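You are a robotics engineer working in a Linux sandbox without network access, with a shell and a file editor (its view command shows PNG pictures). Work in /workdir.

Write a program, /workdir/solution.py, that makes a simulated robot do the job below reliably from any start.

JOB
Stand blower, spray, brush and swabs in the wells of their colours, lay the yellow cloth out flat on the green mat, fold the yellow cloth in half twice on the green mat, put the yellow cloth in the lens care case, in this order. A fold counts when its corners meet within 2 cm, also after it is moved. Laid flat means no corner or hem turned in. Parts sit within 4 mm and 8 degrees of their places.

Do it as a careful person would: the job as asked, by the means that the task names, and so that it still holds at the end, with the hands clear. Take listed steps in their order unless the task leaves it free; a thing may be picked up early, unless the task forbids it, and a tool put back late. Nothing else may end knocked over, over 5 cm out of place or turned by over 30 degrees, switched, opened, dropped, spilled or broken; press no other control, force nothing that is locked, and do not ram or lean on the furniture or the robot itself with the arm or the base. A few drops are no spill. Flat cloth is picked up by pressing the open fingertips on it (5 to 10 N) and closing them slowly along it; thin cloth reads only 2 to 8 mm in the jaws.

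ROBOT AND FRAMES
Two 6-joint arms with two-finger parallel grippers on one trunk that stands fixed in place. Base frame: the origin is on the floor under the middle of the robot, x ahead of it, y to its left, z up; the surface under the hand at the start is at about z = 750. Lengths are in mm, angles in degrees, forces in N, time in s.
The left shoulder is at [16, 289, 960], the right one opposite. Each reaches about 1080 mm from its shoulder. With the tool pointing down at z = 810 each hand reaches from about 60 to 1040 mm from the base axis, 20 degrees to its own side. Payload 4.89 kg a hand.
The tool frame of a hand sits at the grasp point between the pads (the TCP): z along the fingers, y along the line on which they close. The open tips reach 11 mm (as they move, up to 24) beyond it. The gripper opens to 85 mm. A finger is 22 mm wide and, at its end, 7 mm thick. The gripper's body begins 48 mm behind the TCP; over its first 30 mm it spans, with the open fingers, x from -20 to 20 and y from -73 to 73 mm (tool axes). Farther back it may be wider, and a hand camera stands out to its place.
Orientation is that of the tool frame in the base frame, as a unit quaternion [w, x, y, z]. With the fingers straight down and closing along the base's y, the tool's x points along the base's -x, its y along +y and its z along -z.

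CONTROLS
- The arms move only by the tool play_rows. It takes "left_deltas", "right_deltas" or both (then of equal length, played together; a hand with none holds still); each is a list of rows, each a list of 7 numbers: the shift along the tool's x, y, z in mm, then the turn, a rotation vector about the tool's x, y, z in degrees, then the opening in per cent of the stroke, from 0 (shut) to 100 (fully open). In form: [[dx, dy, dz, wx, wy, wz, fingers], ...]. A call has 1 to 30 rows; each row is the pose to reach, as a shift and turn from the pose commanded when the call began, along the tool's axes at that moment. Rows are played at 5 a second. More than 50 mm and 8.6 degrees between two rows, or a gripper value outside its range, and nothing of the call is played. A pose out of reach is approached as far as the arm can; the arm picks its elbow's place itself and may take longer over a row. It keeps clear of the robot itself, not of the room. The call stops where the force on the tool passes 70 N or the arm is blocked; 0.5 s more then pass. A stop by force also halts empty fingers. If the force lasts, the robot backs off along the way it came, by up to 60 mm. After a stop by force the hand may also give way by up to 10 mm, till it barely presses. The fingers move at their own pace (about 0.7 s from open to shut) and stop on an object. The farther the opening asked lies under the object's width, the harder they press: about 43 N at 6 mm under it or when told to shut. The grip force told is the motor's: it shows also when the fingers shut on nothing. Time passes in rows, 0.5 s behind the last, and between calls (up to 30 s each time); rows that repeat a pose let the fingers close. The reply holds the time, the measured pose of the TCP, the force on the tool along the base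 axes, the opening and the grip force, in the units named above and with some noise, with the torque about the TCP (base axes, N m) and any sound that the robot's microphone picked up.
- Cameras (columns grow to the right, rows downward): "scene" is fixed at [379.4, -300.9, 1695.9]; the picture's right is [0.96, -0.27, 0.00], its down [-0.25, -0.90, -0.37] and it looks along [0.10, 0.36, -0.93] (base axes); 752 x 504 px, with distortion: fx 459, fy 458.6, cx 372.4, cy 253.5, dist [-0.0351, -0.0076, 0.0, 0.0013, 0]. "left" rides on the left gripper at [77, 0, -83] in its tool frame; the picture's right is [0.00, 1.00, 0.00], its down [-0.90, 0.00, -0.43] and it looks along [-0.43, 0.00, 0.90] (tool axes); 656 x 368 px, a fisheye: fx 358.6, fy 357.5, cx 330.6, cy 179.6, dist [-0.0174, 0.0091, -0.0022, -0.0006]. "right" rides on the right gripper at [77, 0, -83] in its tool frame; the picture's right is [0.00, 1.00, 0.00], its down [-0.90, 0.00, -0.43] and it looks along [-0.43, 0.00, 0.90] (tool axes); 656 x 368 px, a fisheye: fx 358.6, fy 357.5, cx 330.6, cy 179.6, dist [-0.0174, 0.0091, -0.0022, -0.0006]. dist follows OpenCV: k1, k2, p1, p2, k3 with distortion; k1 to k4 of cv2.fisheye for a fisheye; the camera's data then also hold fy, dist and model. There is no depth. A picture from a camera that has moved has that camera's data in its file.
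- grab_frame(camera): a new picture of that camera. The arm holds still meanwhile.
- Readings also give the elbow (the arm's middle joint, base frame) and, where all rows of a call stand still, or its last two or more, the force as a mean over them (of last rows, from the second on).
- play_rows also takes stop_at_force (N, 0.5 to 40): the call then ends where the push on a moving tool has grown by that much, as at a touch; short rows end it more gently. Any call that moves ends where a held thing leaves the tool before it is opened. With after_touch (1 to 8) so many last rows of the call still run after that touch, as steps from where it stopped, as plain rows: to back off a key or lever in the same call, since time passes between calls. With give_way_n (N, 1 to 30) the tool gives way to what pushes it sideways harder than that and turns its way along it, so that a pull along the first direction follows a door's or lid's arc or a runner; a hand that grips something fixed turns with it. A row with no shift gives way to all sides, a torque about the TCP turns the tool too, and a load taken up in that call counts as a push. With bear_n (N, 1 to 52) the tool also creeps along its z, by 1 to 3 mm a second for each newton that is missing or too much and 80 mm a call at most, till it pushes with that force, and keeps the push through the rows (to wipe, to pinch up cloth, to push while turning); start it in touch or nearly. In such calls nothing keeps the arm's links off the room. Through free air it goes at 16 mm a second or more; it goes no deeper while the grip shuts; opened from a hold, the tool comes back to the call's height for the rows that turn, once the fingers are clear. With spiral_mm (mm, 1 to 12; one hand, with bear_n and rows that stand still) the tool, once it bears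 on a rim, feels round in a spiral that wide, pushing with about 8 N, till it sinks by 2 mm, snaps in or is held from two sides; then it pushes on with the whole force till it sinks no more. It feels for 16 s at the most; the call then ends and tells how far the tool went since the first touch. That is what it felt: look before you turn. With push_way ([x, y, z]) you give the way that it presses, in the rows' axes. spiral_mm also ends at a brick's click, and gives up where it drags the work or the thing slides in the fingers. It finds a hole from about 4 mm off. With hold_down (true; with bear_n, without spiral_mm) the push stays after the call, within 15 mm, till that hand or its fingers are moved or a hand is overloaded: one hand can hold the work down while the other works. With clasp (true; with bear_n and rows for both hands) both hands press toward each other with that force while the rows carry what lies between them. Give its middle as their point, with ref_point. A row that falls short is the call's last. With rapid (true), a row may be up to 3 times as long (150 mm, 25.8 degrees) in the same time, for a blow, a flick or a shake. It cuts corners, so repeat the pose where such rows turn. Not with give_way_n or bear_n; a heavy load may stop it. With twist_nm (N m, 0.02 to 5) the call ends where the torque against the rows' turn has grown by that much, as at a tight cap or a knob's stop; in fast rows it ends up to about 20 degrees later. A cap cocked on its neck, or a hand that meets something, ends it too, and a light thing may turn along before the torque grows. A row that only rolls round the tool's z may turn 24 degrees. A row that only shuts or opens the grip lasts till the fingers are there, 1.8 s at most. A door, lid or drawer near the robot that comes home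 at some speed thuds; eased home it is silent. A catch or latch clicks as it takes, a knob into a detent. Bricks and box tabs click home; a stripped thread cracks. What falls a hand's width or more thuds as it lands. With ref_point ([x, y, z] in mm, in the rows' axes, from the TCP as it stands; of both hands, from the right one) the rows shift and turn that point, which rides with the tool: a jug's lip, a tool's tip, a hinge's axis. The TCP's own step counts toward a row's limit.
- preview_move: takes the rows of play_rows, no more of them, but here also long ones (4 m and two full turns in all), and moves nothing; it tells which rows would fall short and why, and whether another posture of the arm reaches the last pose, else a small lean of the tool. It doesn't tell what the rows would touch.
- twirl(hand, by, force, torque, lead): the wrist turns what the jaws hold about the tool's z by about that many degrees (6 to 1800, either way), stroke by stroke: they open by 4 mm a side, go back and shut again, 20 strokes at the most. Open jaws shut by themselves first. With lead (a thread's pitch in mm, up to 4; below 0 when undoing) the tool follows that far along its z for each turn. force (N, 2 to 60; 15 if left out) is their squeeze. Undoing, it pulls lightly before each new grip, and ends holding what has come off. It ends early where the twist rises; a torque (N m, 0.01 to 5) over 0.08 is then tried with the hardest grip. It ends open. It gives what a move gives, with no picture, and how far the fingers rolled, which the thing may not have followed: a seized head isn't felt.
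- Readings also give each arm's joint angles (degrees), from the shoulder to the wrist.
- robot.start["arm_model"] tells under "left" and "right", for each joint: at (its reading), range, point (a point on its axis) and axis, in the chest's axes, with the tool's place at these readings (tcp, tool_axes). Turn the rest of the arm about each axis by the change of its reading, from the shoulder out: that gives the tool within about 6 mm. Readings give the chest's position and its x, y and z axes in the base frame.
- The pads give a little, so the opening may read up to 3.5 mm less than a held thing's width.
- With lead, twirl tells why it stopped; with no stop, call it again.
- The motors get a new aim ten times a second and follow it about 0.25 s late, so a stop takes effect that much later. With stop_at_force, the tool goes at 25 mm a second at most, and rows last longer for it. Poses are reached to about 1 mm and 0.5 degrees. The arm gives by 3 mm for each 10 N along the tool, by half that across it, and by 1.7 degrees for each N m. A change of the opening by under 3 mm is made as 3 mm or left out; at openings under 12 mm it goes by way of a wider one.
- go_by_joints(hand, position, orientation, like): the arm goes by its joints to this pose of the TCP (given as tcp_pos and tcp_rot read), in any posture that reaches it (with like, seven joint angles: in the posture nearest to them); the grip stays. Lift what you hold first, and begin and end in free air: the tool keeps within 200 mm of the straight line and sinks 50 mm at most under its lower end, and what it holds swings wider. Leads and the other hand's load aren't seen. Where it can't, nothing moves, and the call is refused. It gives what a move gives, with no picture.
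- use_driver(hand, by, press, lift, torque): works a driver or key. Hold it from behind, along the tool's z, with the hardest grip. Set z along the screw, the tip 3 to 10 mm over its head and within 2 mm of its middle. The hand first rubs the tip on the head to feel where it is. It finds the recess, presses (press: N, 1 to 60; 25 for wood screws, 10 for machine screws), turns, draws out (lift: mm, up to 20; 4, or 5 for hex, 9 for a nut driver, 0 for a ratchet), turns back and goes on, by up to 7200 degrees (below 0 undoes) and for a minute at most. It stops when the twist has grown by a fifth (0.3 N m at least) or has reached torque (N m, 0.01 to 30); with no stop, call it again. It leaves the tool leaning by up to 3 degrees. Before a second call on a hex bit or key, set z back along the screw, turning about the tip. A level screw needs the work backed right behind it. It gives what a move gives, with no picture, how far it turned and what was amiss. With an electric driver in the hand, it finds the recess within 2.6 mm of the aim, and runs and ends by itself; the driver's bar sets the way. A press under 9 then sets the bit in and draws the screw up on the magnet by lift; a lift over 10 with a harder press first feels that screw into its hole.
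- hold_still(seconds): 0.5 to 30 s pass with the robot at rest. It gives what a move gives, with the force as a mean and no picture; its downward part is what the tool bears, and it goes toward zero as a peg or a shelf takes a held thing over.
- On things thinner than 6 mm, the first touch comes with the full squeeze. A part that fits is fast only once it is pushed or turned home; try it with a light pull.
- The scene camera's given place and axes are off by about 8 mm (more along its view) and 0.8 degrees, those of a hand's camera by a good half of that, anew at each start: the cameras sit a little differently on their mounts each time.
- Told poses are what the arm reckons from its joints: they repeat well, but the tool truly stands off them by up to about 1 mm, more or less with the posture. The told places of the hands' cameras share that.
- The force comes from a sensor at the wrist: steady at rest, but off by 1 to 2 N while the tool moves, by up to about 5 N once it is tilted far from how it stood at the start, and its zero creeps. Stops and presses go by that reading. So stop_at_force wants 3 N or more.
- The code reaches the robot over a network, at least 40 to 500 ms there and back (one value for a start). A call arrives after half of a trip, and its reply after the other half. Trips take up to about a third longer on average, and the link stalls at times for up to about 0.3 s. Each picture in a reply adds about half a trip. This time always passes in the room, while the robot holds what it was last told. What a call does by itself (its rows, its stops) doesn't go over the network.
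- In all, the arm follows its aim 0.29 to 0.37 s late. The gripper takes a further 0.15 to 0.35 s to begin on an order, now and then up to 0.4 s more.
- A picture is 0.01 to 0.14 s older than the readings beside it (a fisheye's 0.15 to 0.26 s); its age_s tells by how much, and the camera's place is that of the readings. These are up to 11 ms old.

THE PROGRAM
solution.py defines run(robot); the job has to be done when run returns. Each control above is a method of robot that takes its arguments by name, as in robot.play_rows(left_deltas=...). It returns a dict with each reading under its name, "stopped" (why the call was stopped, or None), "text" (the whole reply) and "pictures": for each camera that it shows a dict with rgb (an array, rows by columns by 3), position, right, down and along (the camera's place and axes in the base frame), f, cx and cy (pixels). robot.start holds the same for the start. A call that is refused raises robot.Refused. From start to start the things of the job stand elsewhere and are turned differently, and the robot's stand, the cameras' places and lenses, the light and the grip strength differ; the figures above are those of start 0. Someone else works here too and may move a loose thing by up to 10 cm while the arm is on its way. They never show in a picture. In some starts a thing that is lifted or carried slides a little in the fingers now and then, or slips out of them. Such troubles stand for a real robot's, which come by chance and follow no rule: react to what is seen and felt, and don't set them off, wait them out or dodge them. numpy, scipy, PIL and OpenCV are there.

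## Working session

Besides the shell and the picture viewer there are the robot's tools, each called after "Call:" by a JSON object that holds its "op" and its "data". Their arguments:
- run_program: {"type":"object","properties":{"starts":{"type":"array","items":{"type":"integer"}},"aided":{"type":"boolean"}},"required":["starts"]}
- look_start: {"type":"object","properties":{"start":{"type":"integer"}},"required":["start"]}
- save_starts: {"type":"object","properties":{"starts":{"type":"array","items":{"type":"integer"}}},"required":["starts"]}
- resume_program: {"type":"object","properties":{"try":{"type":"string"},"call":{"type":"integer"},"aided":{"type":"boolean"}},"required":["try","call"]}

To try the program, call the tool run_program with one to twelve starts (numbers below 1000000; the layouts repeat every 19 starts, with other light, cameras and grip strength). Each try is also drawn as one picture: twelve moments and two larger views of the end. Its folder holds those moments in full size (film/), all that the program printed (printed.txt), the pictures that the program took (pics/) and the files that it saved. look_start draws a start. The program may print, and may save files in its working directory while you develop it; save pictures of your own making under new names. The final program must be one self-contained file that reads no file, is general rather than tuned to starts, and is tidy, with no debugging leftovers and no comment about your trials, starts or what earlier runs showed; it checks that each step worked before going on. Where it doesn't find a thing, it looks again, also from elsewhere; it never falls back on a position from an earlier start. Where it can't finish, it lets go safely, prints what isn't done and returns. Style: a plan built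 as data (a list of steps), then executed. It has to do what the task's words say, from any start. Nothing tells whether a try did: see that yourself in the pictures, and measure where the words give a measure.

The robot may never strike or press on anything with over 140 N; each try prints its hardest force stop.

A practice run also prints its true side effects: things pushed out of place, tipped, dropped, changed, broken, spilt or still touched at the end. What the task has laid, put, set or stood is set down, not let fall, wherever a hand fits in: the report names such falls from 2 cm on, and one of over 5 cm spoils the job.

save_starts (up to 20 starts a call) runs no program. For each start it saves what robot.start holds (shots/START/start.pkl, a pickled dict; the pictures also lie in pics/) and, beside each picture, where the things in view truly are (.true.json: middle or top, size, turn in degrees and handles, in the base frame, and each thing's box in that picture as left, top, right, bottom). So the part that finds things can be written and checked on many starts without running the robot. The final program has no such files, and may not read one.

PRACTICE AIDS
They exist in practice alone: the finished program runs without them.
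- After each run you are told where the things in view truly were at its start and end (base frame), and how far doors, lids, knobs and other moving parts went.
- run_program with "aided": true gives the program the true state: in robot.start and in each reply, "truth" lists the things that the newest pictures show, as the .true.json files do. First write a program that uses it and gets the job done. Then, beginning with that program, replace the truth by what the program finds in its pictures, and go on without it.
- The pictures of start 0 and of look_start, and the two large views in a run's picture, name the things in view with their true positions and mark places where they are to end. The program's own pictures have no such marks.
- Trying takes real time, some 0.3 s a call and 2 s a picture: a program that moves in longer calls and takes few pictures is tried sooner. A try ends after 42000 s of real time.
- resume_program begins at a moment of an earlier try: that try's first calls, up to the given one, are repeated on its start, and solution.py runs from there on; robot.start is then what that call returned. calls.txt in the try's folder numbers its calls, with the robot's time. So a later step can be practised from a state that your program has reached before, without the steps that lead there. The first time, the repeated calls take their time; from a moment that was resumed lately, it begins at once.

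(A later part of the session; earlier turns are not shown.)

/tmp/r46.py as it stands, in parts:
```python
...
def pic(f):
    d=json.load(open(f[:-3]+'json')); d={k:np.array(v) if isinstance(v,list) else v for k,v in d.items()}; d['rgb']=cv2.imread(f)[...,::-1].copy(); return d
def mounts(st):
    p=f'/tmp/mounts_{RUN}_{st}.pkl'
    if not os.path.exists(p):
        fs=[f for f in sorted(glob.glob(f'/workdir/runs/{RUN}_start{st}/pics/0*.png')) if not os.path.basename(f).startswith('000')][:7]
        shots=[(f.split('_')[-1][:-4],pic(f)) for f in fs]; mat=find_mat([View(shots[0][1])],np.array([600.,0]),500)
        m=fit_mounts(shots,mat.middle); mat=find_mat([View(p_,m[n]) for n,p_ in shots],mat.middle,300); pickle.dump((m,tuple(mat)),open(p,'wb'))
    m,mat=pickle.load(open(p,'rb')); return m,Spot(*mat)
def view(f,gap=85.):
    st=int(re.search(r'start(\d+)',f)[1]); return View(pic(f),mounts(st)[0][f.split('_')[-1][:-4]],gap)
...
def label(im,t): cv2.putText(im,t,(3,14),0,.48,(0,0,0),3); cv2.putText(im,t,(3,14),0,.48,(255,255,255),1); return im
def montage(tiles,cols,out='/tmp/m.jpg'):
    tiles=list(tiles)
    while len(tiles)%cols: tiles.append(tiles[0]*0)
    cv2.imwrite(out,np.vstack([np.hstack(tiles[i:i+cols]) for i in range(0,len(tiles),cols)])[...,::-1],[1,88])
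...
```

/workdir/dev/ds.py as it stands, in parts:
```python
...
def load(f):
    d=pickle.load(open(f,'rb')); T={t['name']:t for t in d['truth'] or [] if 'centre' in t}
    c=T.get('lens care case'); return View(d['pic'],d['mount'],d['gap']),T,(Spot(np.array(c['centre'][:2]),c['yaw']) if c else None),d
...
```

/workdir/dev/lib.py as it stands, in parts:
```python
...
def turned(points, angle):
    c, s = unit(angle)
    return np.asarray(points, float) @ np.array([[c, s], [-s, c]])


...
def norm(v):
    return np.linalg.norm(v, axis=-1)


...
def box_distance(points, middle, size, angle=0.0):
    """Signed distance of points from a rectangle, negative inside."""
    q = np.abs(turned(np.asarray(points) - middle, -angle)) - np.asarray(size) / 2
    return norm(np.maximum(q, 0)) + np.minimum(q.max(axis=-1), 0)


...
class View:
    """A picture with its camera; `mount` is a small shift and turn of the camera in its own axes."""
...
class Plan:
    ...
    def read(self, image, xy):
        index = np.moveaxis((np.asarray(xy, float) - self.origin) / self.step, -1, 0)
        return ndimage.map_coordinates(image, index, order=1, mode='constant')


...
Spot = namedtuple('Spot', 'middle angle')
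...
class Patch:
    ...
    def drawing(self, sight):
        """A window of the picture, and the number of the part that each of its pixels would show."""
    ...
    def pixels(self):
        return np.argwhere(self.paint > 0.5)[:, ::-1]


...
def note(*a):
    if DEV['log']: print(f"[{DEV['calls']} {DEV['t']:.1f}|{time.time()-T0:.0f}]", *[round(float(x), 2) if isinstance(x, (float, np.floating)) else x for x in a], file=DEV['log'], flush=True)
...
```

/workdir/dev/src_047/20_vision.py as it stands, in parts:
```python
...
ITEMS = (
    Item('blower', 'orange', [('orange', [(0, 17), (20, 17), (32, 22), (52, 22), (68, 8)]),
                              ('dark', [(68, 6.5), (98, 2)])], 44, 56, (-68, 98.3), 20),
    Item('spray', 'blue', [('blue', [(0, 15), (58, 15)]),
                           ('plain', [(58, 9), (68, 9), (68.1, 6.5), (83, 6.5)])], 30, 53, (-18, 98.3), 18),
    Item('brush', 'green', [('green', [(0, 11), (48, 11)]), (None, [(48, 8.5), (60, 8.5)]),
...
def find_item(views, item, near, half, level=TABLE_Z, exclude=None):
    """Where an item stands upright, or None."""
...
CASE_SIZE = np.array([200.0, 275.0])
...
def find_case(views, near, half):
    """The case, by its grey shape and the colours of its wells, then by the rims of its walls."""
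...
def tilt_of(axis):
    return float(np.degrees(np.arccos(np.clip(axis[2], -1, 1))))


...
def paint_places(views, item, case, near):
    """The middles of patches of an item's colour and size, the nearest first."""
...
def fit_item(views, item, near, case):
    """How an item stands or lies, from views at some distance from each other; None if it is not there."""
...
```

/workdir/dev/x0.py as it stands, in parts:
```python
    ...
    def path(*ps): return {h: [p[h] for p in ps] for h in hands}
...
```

```bash
cd /workdir/dev; grep -n "^def \|^class " src/20_vision.py; sed -n '/^def paint_places/,/^def [a-z_]*(.*):$/p' src/20_vision.py | head -5; awk '/^def find_item/,0' src/20_vision.py | head -230; cat src/30_motion.py
```

```text
18:def is_colour(rgb, name):
25:def ramp(x, low, high):
29:def likeness(rgb, name):
49:def largest_patch(mask):
54:def climb(score, start, steps):
63:def grid(*ranges):
75:def find_mat(views, near, half):
110:def item_height(item):
114:def slices(item):
124:def discs(item, eye, foot):
131:def outline(middles, radii):
140:def item_scores(view, item, feet):
178:def edge_score(view, item, foot):
197:def find_item(views, item, near, half, level=TABLE_Z, exclude=None):
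229:def on_case(case, local):
233:def ridge_score(view, points, normals, z, width):
249:def wall_score(view):
255:def ring_score(view, items):
260:def find_case(views, near, half):
308:def find_well(view, case, item, empty):
325:def tilt_of(axis):
329:def swung(axis, by):
335:def hull(pixels):
339:def well_mask(view, item, case, margin):
348:def paint_of(view, item, case, seated=False):
354:def paint_places(views, item, case, near):
367:class Patch:
414:def fit_item(views, item, near, case):
437:def stands_at(view, item, foot, case, tilt):
450:def slid_by(view, item, foot, case, allowance):
469:def cross(a, b):
473:def area_of(outline):
477:def line_through(points):
484:def meeting(a, b):
488:def yellow_patch(plan):
493:def outline_of(plan, patch):
502:def corners_of(outline, rises):
518:def find_cloth(views, near, level=MAT_Z, whole=True, half=300):
534:def corner_near(cloth, xy, within):
539:def is_flat(cloth, allowance):
def paint_places(views, item, case, near):
    """The middles of patches of an item's colour and size, the nearest first."""
    places = []
    for view in views:
        plan = Plan(view, near, 600, TABLE_Z + 25, 3.0)
def find_item(views, item, near, half, level=TABLE_Z, exclude=None):
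    """Where an item stands upright, or None."""
    def best_of(places):
        feet = np.column_stack([places, np.full(len(places), level)])
        scores, shares = np.moveaxis(np.array([item_scores(v, item, feet) for v in views]), 1, 0)
        weights = ramp(shares, 0.3, 0.7)
        total = (scores * weights).sum(axis=0) / np.maximum(weights.sum(axis=0), 1)
        return places[total.argmax()], total.max()

    places = np.asarray(near) + grid((half, 4.0), (half, 4.0))
    if exclude is not None:
        places = places[~exclude(places)]
    place, score = best_of(places)
    place, score = best_of(place + grid((6, 1.0), (6, 1.0)))
    note('item', item.name, place, score)
    if score < 0.25:
        return None
    edges = [edge_score(v, item, at(place, level)) for v in views]
    shifts = grid((4, 1.0), (4, 1.0))
    start = shifts[sum(edge(shifts) for edge in edges).argmax()]
    return place + climb(lambda x: sum(edge(x) for edge in edges), start, [0.5, 0.5])[0]


# ---------------------------------------------------------------- the case

CASE_SIZE = np.array([200.0, 275.0])
CASE_TOP_Z, WELL_TOP_Z, CASE_FLOOR_Z = 779.0, 772.0, 755.0
TRAY_MIDDLE, TRAY_SIZE = np.array([0.0, -38.0]), np.array([194.0, 193.0])
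CASE_WALLS = [((-98.5, -136), (-98.5, 136)), ((98.5, -136), (98.5, 136)), ((-98.5, -136), (98.5, -136)),
              ((-98.5, 136), (98.5, 136)), ((-98.5, 60), (98.5, 60))]


def on_case(case, local):
    return case.middle + turned(local, case.angle)


def ridge_score(view, points, normals, z, width):
    """A score of the case's place: how much brighter than their sides the given thin rims are."""
    image = np.log(cv2.GaussianBlur(view.rgb.astype(np.float32).sum(axis=2), (0, 0), 0.8) + 30)
    local = points + np.array([0, -width, width])[:, None, None] * normals
    clear = cv2.erode(view.clear, np.ones((5, 5)), borderValue=0)

    def score(x):
        xy = turned(local, x[2]) + x[:2]
        uv = view.project(np.dstack([xy, np.full(xy.shape[:2], z + (x[3] if len(x) > 3 else 0))]))
        index = [uv[..., 1], uv[..., 0]]
        rim, one, other = ndimage.map_coordinates(image, index, order=1, mode='nearest')
        seen = ndimage.map_coordinates(clear, index, order=0).all(axis=0)
        return (np.tanh(2 * rim - one - other) * seen).sum() / len(points)
    return score


def wall_score(view):
    points = np.concatenate([np.linspace(a, b, 40) for a, b in CASE_WALLS])
    normals = np.concatenate([[(1, 0) if a[0] == b[0] else (0, 1)] * 40 for a, b in CASE_WALLS])
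    return ridge_score(view, points, normals, CASE_TOP_Z, 3.5)


def ring_score(view, items):
    points = np.concatenate([item.well + item.well_radius * CIRCLE for item in items])
    return ridge_score(view, points, np.concatenate([CIRCLE] * len(items)), WELL_TOP_Z, 2.6)


def find_case(views, near, half):
    """The case, by its grey shape and the colours of its wells, then by the rims of its walls."""
    step = 4.0
    plans = [Plan(view, near, half + 200, WELL_TOP_Z + 4, step / 2) for view in views]
    seen = np.maximum(sum(p.seen.astype(np.float32) for p in plans), 1)

    def merged(maps, size):
        return cv2.blur(sum(m * p.seen for m, p in zip(maps, plans)).astype(np.float32) / seen, (size, size))

    grey = merged([2 * likeness(p.rgb, 'plain') - 1 for p in plans], 5)
    paints = [merged([likeness(p.rgb, item.colour) for p in plans], 19) for item in ITEMS]
    body = grid((88, 44), (125, 25))
    body = body[body[:, 1] < 60]
    edge = np.concatenate([np.linspace(a, b, 6, endpoint=False) for a, b in
                           zip(box_corners(0, CASE_SIZE + 34), np.roll(box_corners(0, CASE_SIZE + 34), 1, axis=0))])
    margin, size = int(200 / (step / 2)), len(grey)

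    def shifted(image, local, angle):
        rows, cols = np.round(turned(local, angle) / (step / 2)).astype(int) + margin
        return image[rows:rows + size - 2 * margin:2, cols:cols + size - 2 * margin:2]

    best = (-np.inf, None)
    for angle in np.arange(0, 360, 4.0):
        shape = (sum(shifted(grey, p, angle) for p in body) / len(body)
                 - sum(shifted(grey, p, angle) for p in edge) / len(edge))
        colour = sum(np.minimum(shifted(paint, item.well, angle), 0.3) for paint, item in zip(paints, ITEMS))
        total = (shape + colour) * (colour > 0.35)
        index = np.unravel_index(total.argmax(), total.shape)
        if total[index] > best[0]:
            best = (total[index], np.array([*plans[0].xy[margin + 2 * index[0], margin + 2 * index[1]], angle]))
    if best[0] < 1.2:
        return None
    rims = [score for view in views for score in (wall_score(view), ring_score(view, ITEMS))]

    def score(x):
        return sum(rim(x) for rim in rims) / len(views)

    for reach in ((24, 9, 3), (33, 33, 7.5)):
        guess = best[1]
        for offsets in (grid(*zip(reach, (3, 3, 1.5))), grid((3, 1), (3, 1), (1.5, 0.5))):
            guess = max(guess + np.column_stack([turned(offsets[:, :2], guess[2]), offsets[:, 2]]), key=score)
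        guess, height = climb(score, guess, [0.5, 0.5, 0.3])
        note('case', guess, best[0], height)
        if height > 0.33:
            return Spot(guess[:2], wrap(guess[2]))
    return None


def find_well(view, case, item, empty):
    """From close by: the case as its bright rims show it, set by the item's own well; None if they are elsewhere."""
    rings, walls, own = ring_score(view, empty), wall_score(view), ring_score(view, [item])
    guess = np.array([*case.middle, case.angle])
    guess = max(guess + grid((6, 1), (6, 1), (0, 1)), key=lambda x: rings(x) + walls(x))
    guess, _ = climb(lambda x: rings(x) + walls(x), [*guess, 0], [0.5, 0.5, 0.3, 1.0])
    shift, height = climb(lambda x: own([*(guess[:2] + x), *guess[2:]]), [0, 0], [0.4, 0.4])
    note('well', guess, shift, height)
    return Spot(guess[:2] + shift, wrap(guess[2])) if height > 0.25 and norm(shift) < 2.5 else None


# ---------------------------------------------------------------- items in any pose

UP = np.array([0.0, 0.0, 1.0])
Sight = namedtuple('Sight', 'foot axis')     # axis: the way from the foot to the head


def tilt_of(axis):
    return float(np.degrees(np.arccos(np.clip(axis[2], -1, 1))))


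def swung(axis, by):
    """An axis swung about two directions across it, by degrees."""
    across = np.linalg.svd(axis[None])[2][1:]
    return Rot.from_rotvec(np.asarray(by) @ across, degrees=True).apply(axis)


def hull(pixels):
    return cv2.convexHull(np.int32(pixels.reshape(-1, 2) * 8))


def well_mask(view, item, case, margin):
    """The pixels that an item's well takes up."""
    mask, rim = np.zeros_like(view.clear), on_case(case, item.well + (item.well_radius + margin) * CIRCLE)
    well = view.project([[at(xy, z) for xy in rim] for z in (CASE_FLOOR_Z + 1, WELL_TOP_Z)])
    if well.min() > -999:
        cv2.fillConvexPoly(mask, hull(well), 1, shift=3)
    return mask > 0


def paint_of(view, item, case, seated=False):
    """How much each pixel shows an item's paint, and where that can be told: not behind fingers or cloth, nor at its empty well."""
    telling = view.clear * ~is_colour(view.rgb, 'yellow') * (seated | ~well_mask(view, item, case, 3.5))
    return likeness(view.rgb, item.colour) * telling, telling


def paint_places(views, item, case, near):
    """The middles of patches of an item's colour and size, the nearest first."""
    places = []
    for view in views:
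        plan = Plan(view, near, 600, TABLE_Z + 25, 3.0)
        paint = view.sample(paint_of(view, item, case)[0], np.dstack([plan.xy, np.full(plan.seen.shape, plan.z)]))
        stats, middles = cv2.connectedComponentsWithStats(np.uint8(ndimage.binary_opening(paint > 0.5, np.ones((3, 3)))))[2:]
        for area, place in zip(stats[1:, cv2.CC_STAT_AREA] * 9, plan.place(middles[1:])):
            if 200 < area < 6000 and all(norm(place - known) > 45 for known in places):
                places.append(place)
    return sorted(places, key=lambda place: norm(place - near))


class Patch:
    """The patch of an item's colour that a view shows round a point, to compare with drawings of the item."""

    def __init__(self, view, item, point, case, seated=False):
        self.view = view
        self.well = well_mask(view, item, case, 1.0) & seated
        paint, self.telling = paint_of(view, item, case, seated)
        labels = ndimage.label(ndimage.binary_opening(paint > 0.4, np.ones((3, 3))))[0]
        uv = view.project(point + grid((24, 4), (24, 4), (0, 1))).round().astype(int)
        met = np.unique(ndimage.map_coordinates(labels, uv.T[::-1], order=0))
        self.paint = paint * ndimage.binary_dilation(np.isin(labels, met[met > 0]), iterations=2)
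        self.area = self.paint.sum()
        knots = np.array([(*knot, number) for number, (_, profile) in enumerate(item.parts, 1) for knot in profile])
        self.heights, self.radii, self.numbers = knots.T
        self.pieces = np.flatnonzero(np.diff(self.numbers) == 0)

    def drawing(self, sight):
        """A window of the picture, and the number of the part that each of its pixels would show."""
        middles = sight.foot + self.heights[:, None] * sight.axis
        uv = self.view.project(middles[:, None] + self.radii[:, None, None] * (CIRCLE[::3] @ np.linalg.svd(sight.axis[None])[2][1:]))
        low, high = (np.int32(np.clip(edge, 0, self.paint.shape[::-1])) for edge in (uv.min(axis=(0, 1)) - 8, uv.max(axis=(0, 1)) + 8))
        parts = np.zeros(np.maximum(high - low, 0)[::-1], np.uint8)
        for k in self.pieces[::1 if (self.view.eye - middles[1]) @ sight.axis > 0 else -1] if parts.size else []:
            cv2.fillConvexPoly(parts, hull(uv[k:k + 2] - low), int(self.numbers[k]), shift=3)
        return np.s_[low[1]:high[1], low[0]:high[0]], parts

    def overlap(self, sight):
        """The share that the patch and the drawn body have in common."""
        window, parts = self.drawing(sight)
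        body = ((parts == 1) | (parts == 0) & self.well[window]) & (self.telling[window] > 0)
        common = self.paint[window][body].sum()
        return common / max(body.sum() + (self.paint[window].sum() * 3 + self.area) / 4 - common, 1)

    def head_contrast(self, sight):
        """How much the place of the drawn head differs from what is round it, 0 to 1."""
        window, parts = self.drawing(sight)
        head = (parts > 1) & (self.telling[window] > 0)
        beside = ndimage.binary_dilation(head, iterations=6) & ~ndimage.binary_dilation(parts > 0, iterations=2)
        if head.sum() < 10 or beside.sum() < 10:
            return 0.0
        logs = np.log(self.view.rgb[window] + 20.0)
        return np.minimum(norm(logs[head][:, None] - logs[beside][::4]).min(axis=1) * 3, 1).mean()

    def pixels(self):
        return np.argwhere(self.paint > 0.5)[:, ::-1]


def fit_item(views, item, near, case):
    """How an item stands or lies, from views at some distance from each other; None if it is not there."""
    patches = [Patch(view, item, at(near, TABLE_Z + 25), case) for view in views]
    if min(patch.area for patch in patches) < 100:
        return None
    height = min(np.arange(TABLE_Z + 8, TABLE_Z + 70, 2),
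                 key=lambda z: np.ptp([p.view.on_level(p.pixels().mean(axis=0), z)[0] for p in patches], axis=0).sum())
    middle, way = line_through(np.concatenate([p.view.on_level(p.pixels()[::5], height) for p in patches]))
    fits = []
    for seed in (UP, at(way, 0), at(-way, 0)):
        def sight(x):
            axis = swung(seed, x[3:])
            return Sight(x[:3] - axis * item.parts[0][1][-1][0] / 2, axis)


# ---------------------------------------------------------------- the robot

OPEN = 85.0
POINTING_DOWN = Rot.from_matrix(np.diag([-1.0, 1.0, -1.0]))
CAMERA_BACK, CAMERA_UP = 77.0, 83.0
OUTWARD = {'left': 1.0, 'right': -1.0}

# yaw: heading from the camera to the fingers, which close across it; lean: where the fingertips point.
Pose = namedtuple('Pose', 'pos yaw gap lean', defaults=[(0.0, 0.0)])


class Slipped(Exception):
    """What a hand held has left it."""


class Blocked(Exception):
    """A move ended against something."""


def rotation(pose):
    tilt = Rot.from_rotvec([pose.lean[1], -pose.lean[0], 0], degrees=True)
    return tilt * Rot.from_euler('z', pose.yaw, degrees=True) * POINTING_DOWN


def pose_at(pos, turn, like):
    """A place and a rotation as a pose, with the gap of another and the yaw that is nearest to its own."""
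    axis = turn.apply([0, 0, 1])
    lean = axis[:2] / max(norm(axis[:2]), 1e-9) * np.degrees(np.arccos(np.clip(-axis[2], -1, 1)))
    yaw = -np.degrees((rotation(Pose(None, 0.0, 0.0, lean)).inv() * turn).as_rotvec()[2])
    return Pose(pos, wrap(yaw, like.yaw), like.gap, lean)


def between(a, b, share):
    return Pose(*(np.asarray(p, float) + (np.asarray(q, float) - p) * share for p, q in zip(a, b)))


def tip_reach(gap):
    """How far the fingertips stand out beyond the grasp point."""
    return 24 - 13 * (gap / OPEN) ** 2.5


def other(hand):
    return HANDS[1 - HANDS.index(hand)]


class Rig:
    """The two arms and three cameras, moved by poses in the base frame."""

    def __init__(self, robot):
        self.robot = robot
        self.readings = dict(robot.start)
        self.mounts = {}
        chest = np.array(robot.start['chest position'])
        self.shoulder = {hand: chest + robot.start['arm_model'][hand]['point'][0] for hand in HANDS}
        self.aim = {hand: Pose(None, 0.0, min(self.width(hand), OPEN)) for hand in HANDS}
        for hand in HANDS:
            self.sync(hand)

    def pos(self, hand):
        return np.array(self.readings[hand + '_tcp_pos'], float)

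    def force(self, hand):
        return np.array(self.readings[hand + '_contact_force'], float)

    def width(self, hand):
        return self.readings[hand + '_width']

    def sync(self, hand, pressing=0.0):
        """Takes the measured pose as the commanded one; a pressing arm has given way."""
        w, x, y, z = self.readings[hand + '_tcp_rot']
        turn = Rot.from_quat([x, y, z, w])
        self.aim[hand] = pose_at(self.pos(hand) + turn.apply([0, 0, 0.3 * pressing]), turn, self.aim[hand])

    def bearing(self, hand, xy):
        """The heading of the arm when its hand is over a place."""
        way = np.asarray(xy)[:2] - self.shoulder[hand][:2]
        return heading(way) + OUTWARD[hand] * np.degrees(np.arcsin(min(133 / norm(way), 1)))

    def reaches(self, hand, pose, margin=12.0):
        axis = rotation(pose).apply([0, 0, 1])
        wrist = np.asarray(pose.pos) - 242 * axis
        bearing = self.bearing(hand, wrist)
        normal = at(unit(bearing + 90), 0)
        link = np.cross(axis, normal)
        knuckle = wrist - 100 * link / norm(link) - self.shoulder[hand]
        span = norm(knuckle - normal * (knuckle @ normal))
        return 150 < span < 817 - margin and abs(pose.yaw - bearing) < 165

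    def yaws(self, hand, xy, yaw, period=180.0):
        """The equivalent yaws that the wrist can take over a place, the nearest to its present one first."""
        choices = wrap(yaw, 0, period) + period * np.arange(-4, 5)
        return sorted(choices[np.abs(choices - self.bearing(hand, xy)) < 160], key=lambda y: abs(y - self.aim[hand].yaw))

    def rows_along(self, paths, step):
        """Short steps from the commanded poses through equally many poses for each hand."""
        rows = {hand: [self.aim[hand]] for hand in paths}
        for leg in zip(*paths.values()):
            starts = [rows[hand][-1] for hand in paths]
            count = max(max(norm(np.asarray(b.pos) - a.pos) / step,
                            (abs(b.yaw - a.yaw) + norm(np.asarray(b.lean) - a.lean)) / 8.0, 1)
                        for a, b in zip(starts, leg))
            count = int(np.ceil(count - 1e-6))
            for hand, a, b in zip(paths, starts, leg):
                rows[hand] += [between(a, b, k / count) for k in range(1, count + 1)]
        return {hand: poses[1:] for hand, poses in rows.items()}

    def move(self, paths, step=45.0, hold=0, **options):
        """Moves hands together along their paths; True if a touch that was asked for ended it."""
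        rows = {hand: poses + poses[-1:] * hold for hand, poses in self.rows_along(paths, step).items()}
        for _ in range(12):
            left = len(next(iter(rows.values())))
            if not left:
                return False
            size = int(np.ceil(left / np.ceil(left / 30)))
            played = self.play({hand: poses[:size] for hand, poses in rows.items()}, options)
            if played is None:
                return True
            rows = self.rows_along({hand: poses[played:] for hand, poses in rows.items()}, step)
        raise Blocked('the move does not come to its end')

    def deltas(self, rows):
        """Poses for each hand as the robot takes them."""
        deltas = {}
        for hand, poses in rows.items():
            start, back = self.aim[hand].pos, rotation(self.aim[hand]).inv()
            deltas[hand + '_deltas'] = [
                [*back.apply(pose.pos - start).tolist(), *(back * rotation(pose)).as_rotvec(degrees=True).tolist(),
                 float(np.clip(pose.gap / OPEN * 100, 0, 100))] for pose in poses]
        return deltas

    def play(self, rows, options):
        """Plays one call and tells how many of its rows are done; None after a touch that was asked for."""
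        holders = [hand for hand in rows if self.aim[hand].gap < max(7, self.width(hand) - 2)]
        reply = self.robot.play_rows(**self.deltas(rows), **options)
        self.readings.update(reply)
        stopped = reply['stopped']
        for hand, poses in rows.items():
            self.aim[hand] = poses[-1]
            if stopped or 'bear_n' in options or norm(self.pos(hand) - poses[-1].pos) > 8:
                self.sync(hand, 0.0 if stopped else options.get('bear_n', 0.0))
        note('move', stopped, options, *[(hand, self.pos(hand), self.force(hand), self.width(hand)) for hand in rows])
        if not stopped:
            return len(poses)
        if 'left the tool' in stopped:
            pressing = 'bear_n' in options and 'spiral_mm' not in options
            if pressing or all(self.pinches(hand) for hand in holders):     # only some cloth has settled at the jaws
                return int(re.search(r'row (\d+)', stopped)[1]) - 1
            raise Slipped(stopped)
        if 'stop_at_force' in options or 'spiral_mm' in options:
            return None
        raise Blocked(stopped)

    def pinches(self, hand):
        """Whether jaws that are told to shut have something thin between them."""
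        return self.aim[hand].gap < 7 and self.width(hand) > 0.3

    def go(self, hand, *poses, **options):
        return self.move({hand: poses}, **options)

    def changed(self, hand, rise=0.0, **parts):
        """The hand's commanded pose with some parts changed."""
        pose = self.aim[hand]._replace(**parts)
        return pose._replace(pos=pose.pos + np.array([0, 0, rise]))

    def over(self, hand, pose, height):
        """Up to a height, across at that height and down to a pose."""
        now = self.aim[hand]
        top = max(height, pose.pos[2])
        return [now._replace(pos=at(now.pos, max(now.pos[2], height))), pose._replace(pos=at(pose.pos, top)), pose]

    def picture(self, camera):
        return self.robot.grab_frame(camera=camera)['pictures'][camera]

    def view(self, camera, pressing=0.0):
        """A new picture; a hand that takes one is at rest, so its pose is read anew."""
        if camera in HANDS:
            self.sync(camera, pressing)
        return View(self.picture(camera), self.mounts.get(camera), self.width(camera) if camera in HANDS else OPEN)


def camera_over(xy, height, yaw, back=0.0):
    """The pose that has the hand's camera at a height, `back` short of a place."""
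    return Pose(at(np.asarray(xy) + unit(yaw) * (CAMERA_BACK - back), height - CAMERA_UP), yaw, OPEN)
```

```bash
cd /workdir/dev; sed -n 325,403p src/40_items.py; cat ../runs/047_start267/printed.txt; sed -n 28,80p ../runs/047_start267/calls.txt; ls ../runs/047_start267; ls ../runs/047_start267/pics | grep png | head -40 | tr '\n' ' '
```

```text
    rig.go(hand, mouth._replace(pos=mouth.pos - [0, 0, 38]), step=3, stop_at_force=5)
    caught = depth()
    note('depth', caught)
    if caught > 11:
        return True
    rig.go(hand, rig.aim[hand], hold=2, bear_n=9, spiral_mm=5)
    note('spiral', depth(), rig.pos(hand) - mouth.pos)
    return depth() > min(caught + 9, 11)


def put_in_well(bench, hand, item, allowance):
    """Stands the held item in its well; False if it had to be put down elsewhere."""
    rig = bench.rig
    empty = [i for i in ITEMS if i not in bench.stood]
    for _ in range(3):
        poses = well_poses(bench, hand, item)
        if poses is None:
            break
        looking, seated = poses
        rig.go(hand, *carry_path(bench, item, rig.aim[hand], looking), step=35, hold=2)
        view = rig.view(hand)
        slide = slid_by(view, item, rig.pos(hand) - item.grip_height * UP, bench.case, allowance)
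        if slide is None:
            break
        case = find_well(view, bench.case, item, empty)
        if case is None:
            rig.go(hand, rig.changed(hand, 170), hold=2)
            locate_case(bench, hand, rig.view(hand))
            continue
        bench.case = case
        height = WELL_TOP_Z + 9 + item.grip_height + max(slide - 2, 0)
        if lower_into(rig, hand, seated._replace(pos=at(on_case(case, item.well), height))):
            let_go(bench, hand, item)
            return True
        rig.go(hand, rig.changed(hand, 30), step=15)
        break
    set_down(bench, hand, item)
    return False


def stands_in_well(bench, hand, item):
    """Looks at a well from its side, and from another side if that shows something amiss."""
    rig = bench.rig
    for side in (-1, 1):
        well = on_case(bench.case, item.well)
        pose = camera_over(well + unit(bench.case.angle + 90) * side * 120, 1010,
                           rig.yaws(hand, well, bench.case.angle)[0], 50)
        view = bench.look(hand, bench.within_reach(hand, pose))
        case = locate_case(bench, hand, view)
        if stands_at(view, item, at(on_case(case, item.well), CASE_FLOOR_Z), case, 6.5):
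            return True
    return False


def stand_item(bench, item):
    rig = bench.rig
    for attempt in range(ITEM_TRIES):
        bench.mind_time()
        try:
            if item.name not in bench.loose and not set_upright(bench, item):
                continue
            above = Pose(at(bench.loose[item.name], CLEAR_Z), 0.0, OPEN)
            takers = [hand for hand in HANDS[::-1] if rig.reaches(hand, above, 20)]
            if not takers:
                raise Trouble(f'the {item.name} is out of reach')
            hand = next((h for h in takers if well_poses(bench, h, item)), takers[0])
            bench.park(other(hand))
            poses = well_poses(bench, hand, item)
            if (pick_item(bench, hand, item, poses[0].yaw if poses else rig.aim[hand].yaw)
                    and put_in_well(bench, hand, item, 0.06 * min(attempt, 4))):
                before, stands = bench.case, stands_in_well(bench, hand, item)
                bench.case_drift += at(bench.case.middle - before.middle, wrap(bench.case.angle - before.angle))
                if stands:
                    bench.stood.append(item)
                    return
        except (Slipped, Blocked) as mishap:
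            note('MISHAP', mishap)
            bench.loose.pop(item.name, None)
            clear_hands(bench)
15 s, done: look over the table
260 s, done: stand the blower in its well
290 s, done: stand the spray in its well
321 s, done: stand the brush in its well
353 s, done: stand the swabs in its well
392 s, done: make room on the mat
396 s, done: check the items before the cloth
593 s, done: lay the cloth out flat
636 s, done: fold the cloth in half
692 s, setback: fold the cloth in half again: the folded cloth measures 130 by 138 mm
699 s, done: make room on the mat
703 s, done: check the items before the cloth
925 s, done: lay the cloth out flat
966 s, done: fold the cloth in half
1036 s, done: fold the cloth in half again
1101 s, done: put the cloth in the case
1144 s, done: put the case back in its place
1148 s, done: check the items
1152 s, done: check the cloth
The job is done.
28 68.8 s play_rows
29 69.0 s grab_frame
30 73.4 s play_rows
31 73.6 s grab_frame
32 76.8 s play_rows
33 77.0 s grab_frame
34 80.2 s play_rows
35 80.4 s grab_frame
36 85.2 s play_rows
37 88.2 s play_rows
38 88.4 s grab_frame
39 91.0 s play_rows
40 91.2 s grab_frame
41 95.9 s play_rows
42 97.1 s play_rows
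43 98.6 s play_rows
44 100.4 s play_rows
45 102.1 s play_rows
46 103.5 s play_rows
47 105.4 s play_rows
48 109.0 s play_rows
49 109.2 s grab_frame
50 111.6 s play_rows
51 111.8 s grab_frame
52 114.4 s play_rows
53 114.6 s grab_frame
54 118.8 s play_rows
55 122.0 s play_rows
56 122.2 s grab_frame
57 124.8 s play_rows
58 125.0 s grab_frame
59 129.5 s play_rows
60 130.7 s play_rows
61 132.2 s play_rows
62 134.0 s play_rows
63 135.7 s play_rows
64 137.1 s play_rows
65 139.0 s play_rows
66 142.4 s play_rows
67 142.6 s grab_frame
68 146.4 s play_rows
69 146.6 s grab_frame
70 150.6 s play_rows
71 150.8 s grab_frame
72 156.2 s play_rows
73 159.7 s play_rows
74 159.9 s grab_frame
75 162.4 s play_rows
76 162.7 s grab_frame
77 166.4 s play_rows
78 166.6 s grab_frame
79 169.2 s play_rows
80 169.4 s grab_frame
calls.txt
film
film.png
pics
printed.txt
solution.py
000_left.png 000_right.png 000_scene.png 002_scene.png 004_left.png 005_right.png 008_left.png 009_right.png 011_left.png 012_right.png 016_right.png 019_right.png 026_right.png 034_right.png 036_right.png 039_scene.png 041_left.png 044_right.png 048_right.png 050_right.png 062_scene.png 064_left.png 066_right.png 070_right.png 072_right.png 083_scene.png 085_left.png 088_right.png 092_right.png 094_right.png 096_right.png 099_right.png 113_right.png 115_right.png 128_right.png 131_right.png 136_right.png 143_right.png 146_right.png 148_right.png 
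```

```bash
cd /workdir/dev; sed -n 414,447p src/20_vision.py; sed -n 1,48p src/20_vision.py; sed -n 88,108p src/20_vision.py; cat > /tmp/q1.py <<'E'
import os; os.environ['RUN']='047'
exec(open('/tmp/r46.py').read())
D='/workdir/runs/047_start267/pics/'
item=ITEMS[0]; m,mat=mounts(267); print(mat)
tiles=[]
for ov,pairs in ((('039_scene','041_left','044_right'),[('048','050')]),(('062_scene','064_left','066_right'),[('070','072')]),(('083_scene','085_left','088_right'),[('092','094'),('096','099'),('113','115')])):
    vs=[view(D+n+'.png') for n in ov]
    case=find_case(vs,mat.middle+[0,250],300)
    places=paint_places(vs,item,case,mat.middle)
    up=find_item(vs[::2],item,mat.middle+turned([0,-280],mat.angle),300,exclude=lambda xy: box_distance(xy,case.middle,CASE_SIZE,case.angle)<8)
    print(ov,'places',np.round(places).tolist(),'up',up)
    for a,b in pairs:
        cv=[view(D+a+'_right.png'),view(D+b+'_right.png')]
        for p in ([] if up is None else [up])+list(places):
            s=fit_item(cv,item,p,case)
            if s: print('  ',a,np.round(p),s,tilt_of(s.axis))
        tiles+=[label(v.rgb.copy(),n) for v,n in zip(cv,(a,b))]
montage(tiles[:8],2)
E
timeout 100 python3 /tmp/q1.py 2>&1 | cut -c1-260
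```

```text
def fit_item(views, item, near, case):
    """How an item stands or lies, from views at some distance from each other; None if it is not there."""
    patches = [Patch(view, item, at(near, TABLE_Z + 25), case) for view in views]
    if min(patch.area for patch in patches) < 100:
        return None
    height = min(np.arange(TABLE_Z + 8, TABLE_Z + 70, 2),
                 key=lambda z: np.ptp([p.view.on_level(p.pixels().mean(axis=0), z)[0] for p in patches], axis=0).sum())
    middle, way = line_through(np.concatenate([p.view.on_level(p.pixels()[::5], height) for p in patches]))
    fits = []
    for seed in (UP, at(way, 0), at(-way, 0)):
        def sight(x):
            axis = swung(seed, x[3:])
            return Sight(x[:3] - axis * item.parts[0][1][-1][0] / 2, axis)

        best = [*middle, height, 0, 0]
        for scale in (1.0, 0.4):
            best, overlap = climb(lambda x: np.mean([p.overlap(sight(x)) for p in patches]), best, scale * np.array([4, 4, 4, 15, 15]))
        fits.append((overlap + 0.3 * np.mean([p.head_contrast(sight(best)) for p in patches]), overlap, sight(best)))
    note('fits', [(round(float(f[0]), 2), round(float(f[1]), 2), f[2].foot.round(), f[2].axis.round(2)) for f in fits])
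    _, overlap, found = max(fits, key=lambda fit: fit[0])
    return found if overlap > 0.55 else None


def stands_at(view, item, foot, case, tilt):
    """Whether a view shows an item on a place, upright within an angle."""
    seated = foot[2] == CASE_FLOOR_Z
    patch = Patch(view, item, foot + 38 * UP, case, seated)

    def sight(x):
        return Sight(foot + at(x[2:], 0), swung(UP, x[:2]))

    best, share = climb(lambda x: patch.overlap(sight(x)) - 0.004 * norm(x[2:]) ** 2, np.zeros(4), [4, 4, 1, 1])
    note('stands', item.name, norm(best[:2]), best[2:], share)
    return share > (0.65 if seated else 0.5) and norm(best[:2]) < tilt


# ---------------------------------------------------------------- colours

# Hue range (0 to 180, may wrap), least saturation, least brightness.
COLOURS = {
    'wood': (170, 15, 45, 30),
    'dull wood': (170, 15, 90, 45),
    'shiny wood': (155, 15, 38, 140),
    'orange': (5, 18, 120, 70),
    'yellow': (18, 36, 70, 45),
    'green': (40, 88, 70, 25),
    'blue': (98, 120, 80, 35),
    'purple': (128, 165, 70, 30),
}


def is_colour(rgb, name):
    low, high, saturation, brightness = COLOURS[name]
    h, s, v = cv2.split(cv2.cvtColor(rgb, cv2.COLOR_RGB2HSV))
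    hue = (h >= low) & (h <= high) if low < high else (h >= low) | (h <= high)
    return hue & (s >= saturation) & (v >= brightness)


def ramp(x, low, high):
    return np.clip((x - low) / (high - low), 0, 1).astype(np.float32)


def likeness(rgb, name):
    """How much each pixel looks like the paint of an item or of its well, 0 to 1."""
    soft = cv2.GaussianBlur(rgb, (0, 0), 0.7)
    r, g, b = np.moveaxis(soft.astype(np.float32) + 4, -1, 0)
    top = np.maximum(np.maximum(r, g), b)
    colourless = ramp((top - np.minimum(np.minimum(r, g), b)) / top, 0.42, 0.25)
    if name == 'plain':
        return colourless
    if name == 'dark':
        return ramp(r / np.median(r), 0.75, 0.45)
    if name == 'orange':
        hue, wood = (g - b) / np.maximum(r - b, 1), is_colour(soft, 'wood')
        deep = ramp((g - b) / top, 0.15, 0.27) * ramp(g / b / np.percentile(np.append((g / b)[wood], 1.15), 25), 1.3, 1.75)
        glaring = ramp(hue - np.percentile(np.append(hue[wood], 0.22), 25), 0.1, 0.15) * ramp(hue, 0.62, 0.55) * ramp(r, 175, 205)
        return np.maximum(is_colour(soft, name) * deep, glaring * ramp((r - b) / r, 0.3, 0.42))
    if name == 'green':
        return is_colour(soft, name) * ramp(b / g, 0.67, 0.57)
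    return is_colour(soft, name).astype(np.float32)


        return None
    middle = [(x.min() + x.max()) / 2, np.percentile(y, 6) - 1 + MAT_SIZE[1] / 2]
    return Spot(turned(middle, angle), float(angle))


# ---------------------------------------------------------------- the items

# parts: (colour, [(height, radius), ...]) from the foot up; well: place in the case's own axes.
Item = namedtuple('Item', 'name colour parts width grip_height well well_radius')
ITEMS = (
    Item('blower', 'orange', [('orange', [(0, 17), (20, 17), (32, 22), (52, 22), (68, 8)]),
                              ('dark', [(68, 6.5), (98, 2)])], 44, 56, (-68, 98.3), 20),
    Item('spray', 'blue', [('blue', [(0, 15), (58, 15)]),
                           ('plain', [(58, 9), (68, 9), (68.1, 6.5), (83, 6.5)])], 30, 53, (-18, 98.3), 18),
    Item('brush', 'green', [('green', [(0, 11), (48, 11)]), (None, [(48, 8.5), (60, 8.5)]),
                            ('plain', [(60, 8), (78, 11.5), (88, 6)])], 22, 50, (27, 98.3), 14),
    Item('swabs', 'purple', [('purple', [(0, 13), (62, 13)]),
                             ('plain', [(62, 14), (74, 14)])], 28, 58, (71, 98.3), 16),
)
CIRCLE = np.array([unit(a) for a in range(0, 360, 6)])

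Spot(middle=array([544.22,   8.7 ]), angle=0.0)
('039_scene', '041_left', '044_right') places [[507.0, -38.0], [557.0, -147.0], [666.0, -164.0], [735.0, -211.0], [730.0, -284.0], [729.0, -335.0], [679.0, -400.0], [736.0, -402.0], [571.0, -454.0], [682.0, -449.0], [562.0, -513.0], [401.0, -536.0], [732.0, -5
   048 [ 720. -288.] Sight(foot=array([ 731.78, -301.31,  765.48]), axis=array([ 0.15, -0.95, -0.27])) 105.63782499489545
   048 [ 730. -284.] Sight(foot=array([ 750.99, -302.72,  764.47]), axis=array([-0.27, -0.93, -0.25])) 104.59448930709095
   048 [ 729. -335.] Sight(foot=array([ 731.77, -300.62,  767.8 ]), axis=array([ 0.12, -0.95, -0.3 ])) 107.48119043459593
('062_scene', '064_left', '066_right') places [[507.0, -38.0], [550.0, -139.0], [658.0, -166.0], [727.0, -259.0], [729.0, -335.0], [706.0, -396.0], [758.0, -415.0], [682.0, -451.0], [731.0, -526.0], [540.0, -586.0]] up [ 712.64 -326.32]
   070 [ 713. -326.] Sight(foot=array([ 732.13, -304.1 ,  763.27]), axis=array([ 0.19, -0.91, -0.37])) 111.78032142854728
('083_scene', '085_left', '088_right') places [[507.0, -38.0], [453.0, -265.0], [556.0, -281.0], [737.0, -287.0], [728.0, -335.0], [680.0, -400.0], [573.0, -447.0], [757.0, -415.0], [683.0, -452.0], [568.0, -505.0], [682.0, -506.0], [731.0, -526.0], [540.0, -5
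   096 [507. -38.] Sight(foot=array([492.41, -66.7 , 768.06]), axis=array([0.45, 0.88, 0.12])) 82.97959500631556
   113 [507. -38.] Sight(foot=array([481.3 , -45.65, 766.42]), axis=array([0.99, 0.05, 0.16])) 81.05732468796977
```

View /tmp/m.jpg

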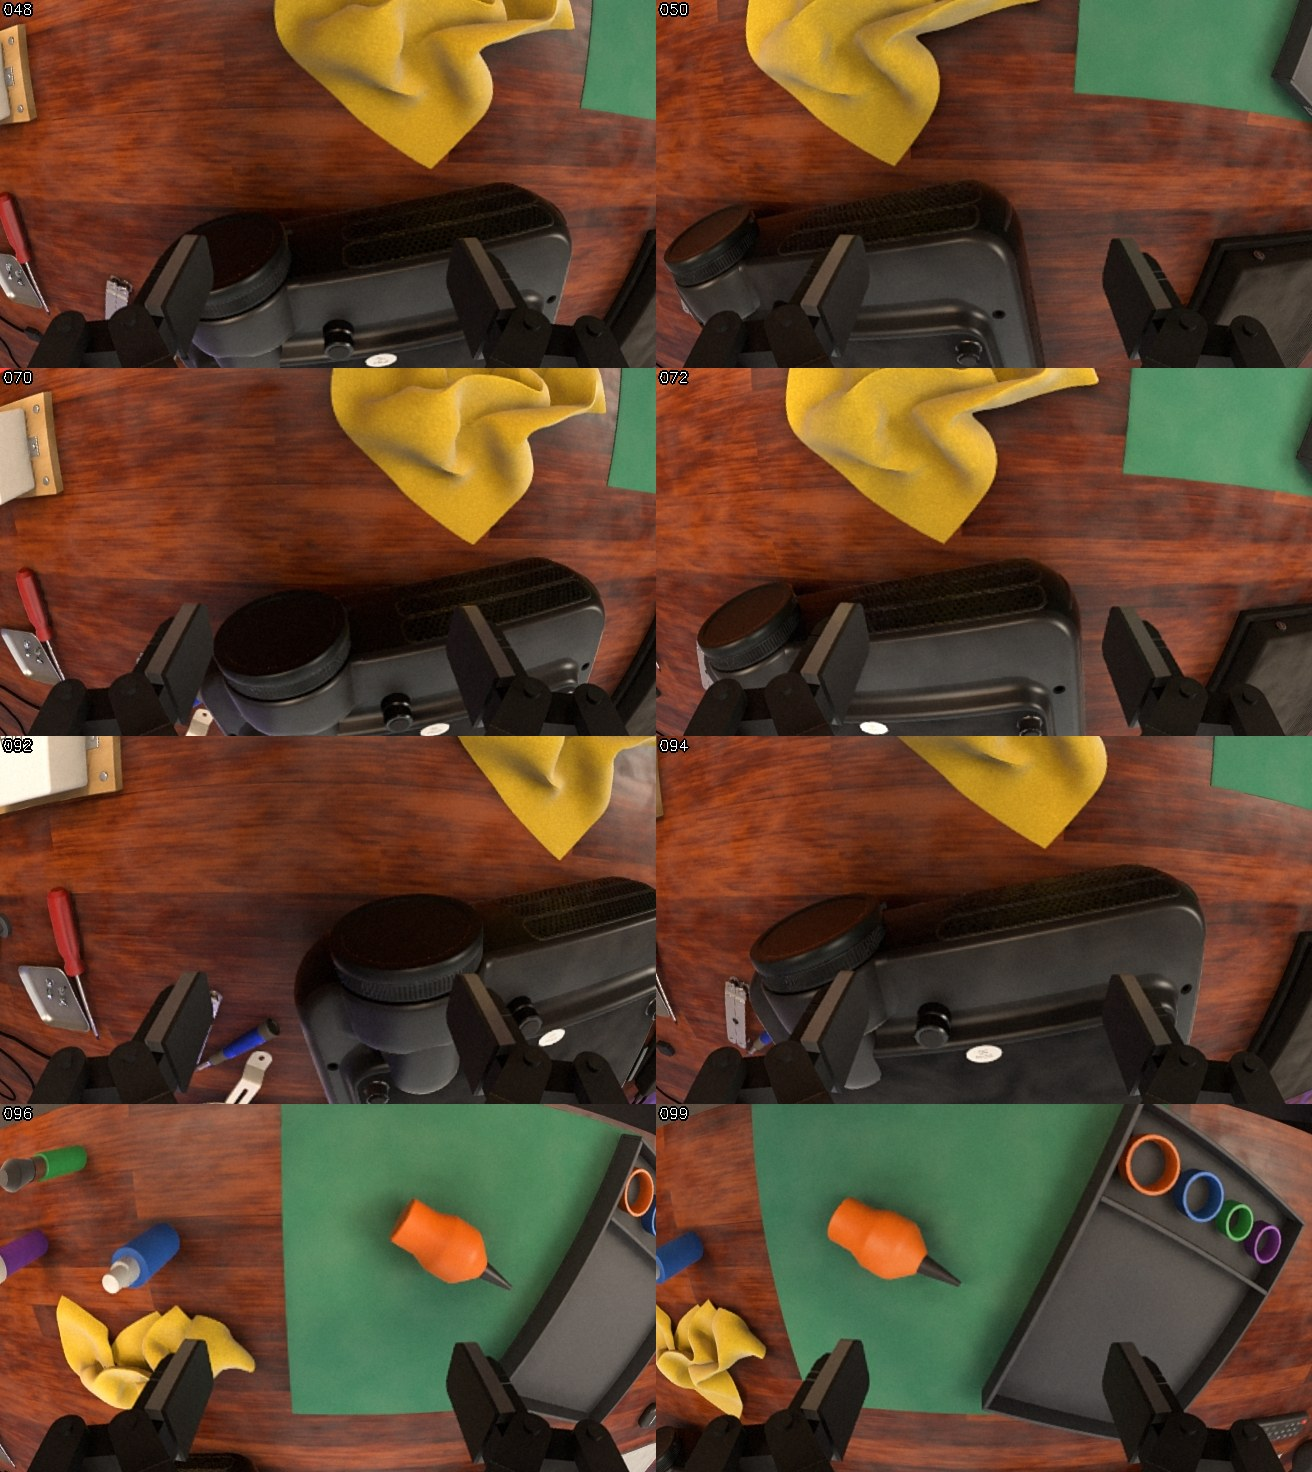

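```bash
cd /workdir/dev; python3 - <<'E'
import re
p='src/20_vision.py'; s=open(p).read()
old='''    def pixels(self):
        return np.argwhere(self.paint > 0.5)[:, ::-1]
'''
new='''    def body_contrast(self, sight):
        """How much the drawn body differs in colour from what is round it; the grain of wood hardly does."""
        window, parts = self.drawing(sight)
        body = (parts == 1) & (self.telling[window] > 0)
        beside = ndimage.binary_dilation(body, iterations=8) & ~ndimage.binary_dilation(parts > 0, iterations=2)
        if body.sum() < 10 or beside.sum() < 10:
            return 0.0
        logs = np.log(self.view.rgb[window] + 20.0)
        return norm(np.median(logs[body], axis=0) - np.median(logs[beside], axis=0))

'''+old
assert old in s; s=s.replace(old,new)
old="""    return found if overlap > 0.55 else None
"""
new="""    contrast = np.mean([patch.body_contrast(found) for patch in patches])
    note('contrast', overlap, contrast)
    return found if overlap > 0.55 and contrast > 0.0 else None
"""
assert old in s; s=s.replace(old,new); open(p,'w').write(s)
E
./mk.sh; nproc; cat > /tmp/q2.py <<'E'
import os,sys; os.environ['RUN']='047'; os.environ['OMP_NUM_THREADS']='1'; os.environ['OPENBLAS_NUM_THREADS']='1'
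exec(open('/tmp/r46.py').read())
import lib
from multiprocessing import Pool
last={}
def nt(*a):
    if a[0]=='contrast': last['c']=a[1:]
lib.note=nt
far=Spot(np.array([3000.,0]),0.)
def job(a):
    kind,fs,k,near=a
    item=ITEMS[k]; last.clear()
    vs=[View(pic(f),None,85. if kind!='pick' else item.width+24) for f in fs]
    if kind=='pick':
        near=find_item(vs[:1],item,near,60)
        if near is None: return None
    s=fit_item(vs,item,np.array(near),far)
    if 'c' in last and last['c'][0]>0.55: return (kind,fs[0][14:27],os.path.basename(fs[0])[:4],item.name,round(float(last['c'][0]),2),round(float(last['c'][1]),2),None if s is None else (s.foot.round().tolist(),round(tilt_of(s.axis))))
jobs=[]
for d in sorted(glob.glob('/workdir/runs/04[4-7]_start*'))[::-1]:
    fs=sorted(glob.glob(d+'/pics/*.json'),key=lambda f:int(os.path.basename(f).split('_')[0]))[3:70]
    P=[np.array(json.load(open(f))['position']) for f in fs]
    for i in range(len(fs)-1):
        a,b=P[i],P[i+1]
        if abs(a[2]-1000)<4 and abs(b[2]-1000)<4 and abs(a[0]-b[0])<5 and abs(b[1]-a[1]-150)<6:
            for k in range(4): jobs.append(('pair',[fs[i][:-4]+'png',fs[i+1][:-4]+'png'],k,(a+b)[:2]/2+[75,0]))
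    if d.split('/')[-1][:3] in('046','047'):
        for f,p in list(zip(fs,P))[7:10]:
            j=json.load(open(f))
            if abs(p[2]-988)<3 and 'right' in f:
                al=np.array(j['along'])[:2]; jobs.append(('pick',[f[:-4]+'png']*2,0,p[:2]+77*al/np.linalg.norm(al))); break
print(len(jobs),flush=True)
with Pool(os.cpu_count()) as P_:
    for r in P_.imap_unordered(job,jobs):
        if r: print(r,flush=True)
E
timeout 70 python3 /tmp/q2.py 2>&1 | sort | cut -c1-200
```

```text
2
('pair', '044_start231/', '112_', 'brush', 0.81, 0.45, ([689.0, 164.0, 762.0], 2))
('pair', '044_start231/', '132_', 'brush', 0.81, 0.43, ([689.0, 163.0, 763.0], 2))
('pair', '044_start231/', '152_', 'brush', 0.81, 0.45, ([689.0, 164.0, 762.0], 2))
('pair', '044_start238/', '064_', 'spray', 0.94, 1.49, ([677.0, -504.0, 754.0], 87))
('pair', '044_start238/', '078_', 'spray', 0.97, 0.84, ([682.0, -35.0, 759.0], 88))
('pair', '044_start239/', '054_', 'blower', 0.63, 0.2, ([704.0, -303.0, 723.0], 48))
('pair', '044_start239/', '074_', 'blower', 0.55, 0.16, ([704.0, -280.0, 749.0], 98))
('pair', '044_start239/', '094_', 'blower', 0.58, 0.15, ([704.0, -298.0, 721.0], 55))
('pair', '044_start239/', '106_', 'blower', 0.64, 0.16, ([729.0, -261.0, 766.0], 106))
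('pair', '044_start239/', '123_', 'blower', 0.6, 0.17, ([709.0, -304.0, 720.0], 40))
('pair', '044_start239/', '149_', 'blower', 0.89, 1.52, ([741.0, 244.0, 803.0], 97))
('pair', '044_start239/', '162_', 'blower', 0.97, 1.05, ([492.0, 84.0, 771.0], 81))
('pair', '044_start239/', '214_', 'spray', 0.97, 0.75, ([483.0, -77.0, 769.0], 87))
('pair', '044_start239/', '227_', 'spray', 0.97, 0.9, ([474.0, 35.0, 767.0], 87))
('pair', '046_start254/', '043_', 'blower', 0.96, 1.25, ([500.0, -38.0, 782.0], 99))
('pair', '046_start254/', '061_', 'blower', 0.93, 1.16, ([461.0, -70.0, 780.0], 97))
('pair', '046_start255/', '073_', 'spray', 0.95, 0.76, ([446.0, -15.0, 768.0], 88))
('pair', '046_start255/', '087_', 'spray', 0.96, 0.77, ([394.0, 19.0, 771.0], 90))
('pair', '046_start261/', '063_', 'spray', 0.93, 0.61, ([475.0, -32.0, 752.0], 1))
('pair', '047_start267/', '048_', 'blower', 0.62, 0.17, ([731.0, -301.0, 766.0], 106))
('pair', '047_start267/', '070_', 'blower', 0.59, 0.15, ([732.0, -304.0, 766.0], 112))
('pair', '047_start267/', '096_', 'blower', 0.91, 1.22, ([494.0, -67.0, 763.0], 77))
('pair', '047_start267/', '113_', 'blower', 0.87, 1.2, ([481.0, -46.0, 765.0], 79))
('pick', '046_start249/', '019_', 'blower', 0.92, 0.92, ([565.0, -323.0, 750.0], 1))
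('pick', '046_start251/', '017_', 'blower', 0.95, 0.84, ([443.0, -147.0, 741.0], 2))
('pick', '046_start254/', '016_', 'blower', 0.93, 0.66, ([474.0, -233.0, 749.0], 1))
('pick', '046_start255/', '018_', 'blower', 0.92, 0.78, ([435.0, -189.0, 741.0], 2))
('pick', '046_start261/', '016_', 'blower', 0.92, 0.77, ([372.0, -418.0, 741.0], 1))
('pick', '046_start264/', '017_', 'blower', 0.94, 0.95, ([662.0, -470.0, 750.0], 2))
('pick', '047_start267/', '016_', 'blower', 0.9, 0.78, ([448.0, -237.0, 734.0], 4))
('pick', '047_start268/', '016_', 'blower', 0.88, 0.8, ([575.0, -322.0, 747.0], 1))
('pick', '047_start270/', '018_', 'blower', 0.94, 0.89, ([440.0, -149.0, 740.0], 2))
('pick', '047_start273/', '017_', 'blower', 0.91, 0.64, ([470.0, -231.0, 741.0], 0))
('pick', '047_start274/', '017_', 'blower', 0.91, 0.75, ([436.0, -191.0, 755.0], 2))
107
```

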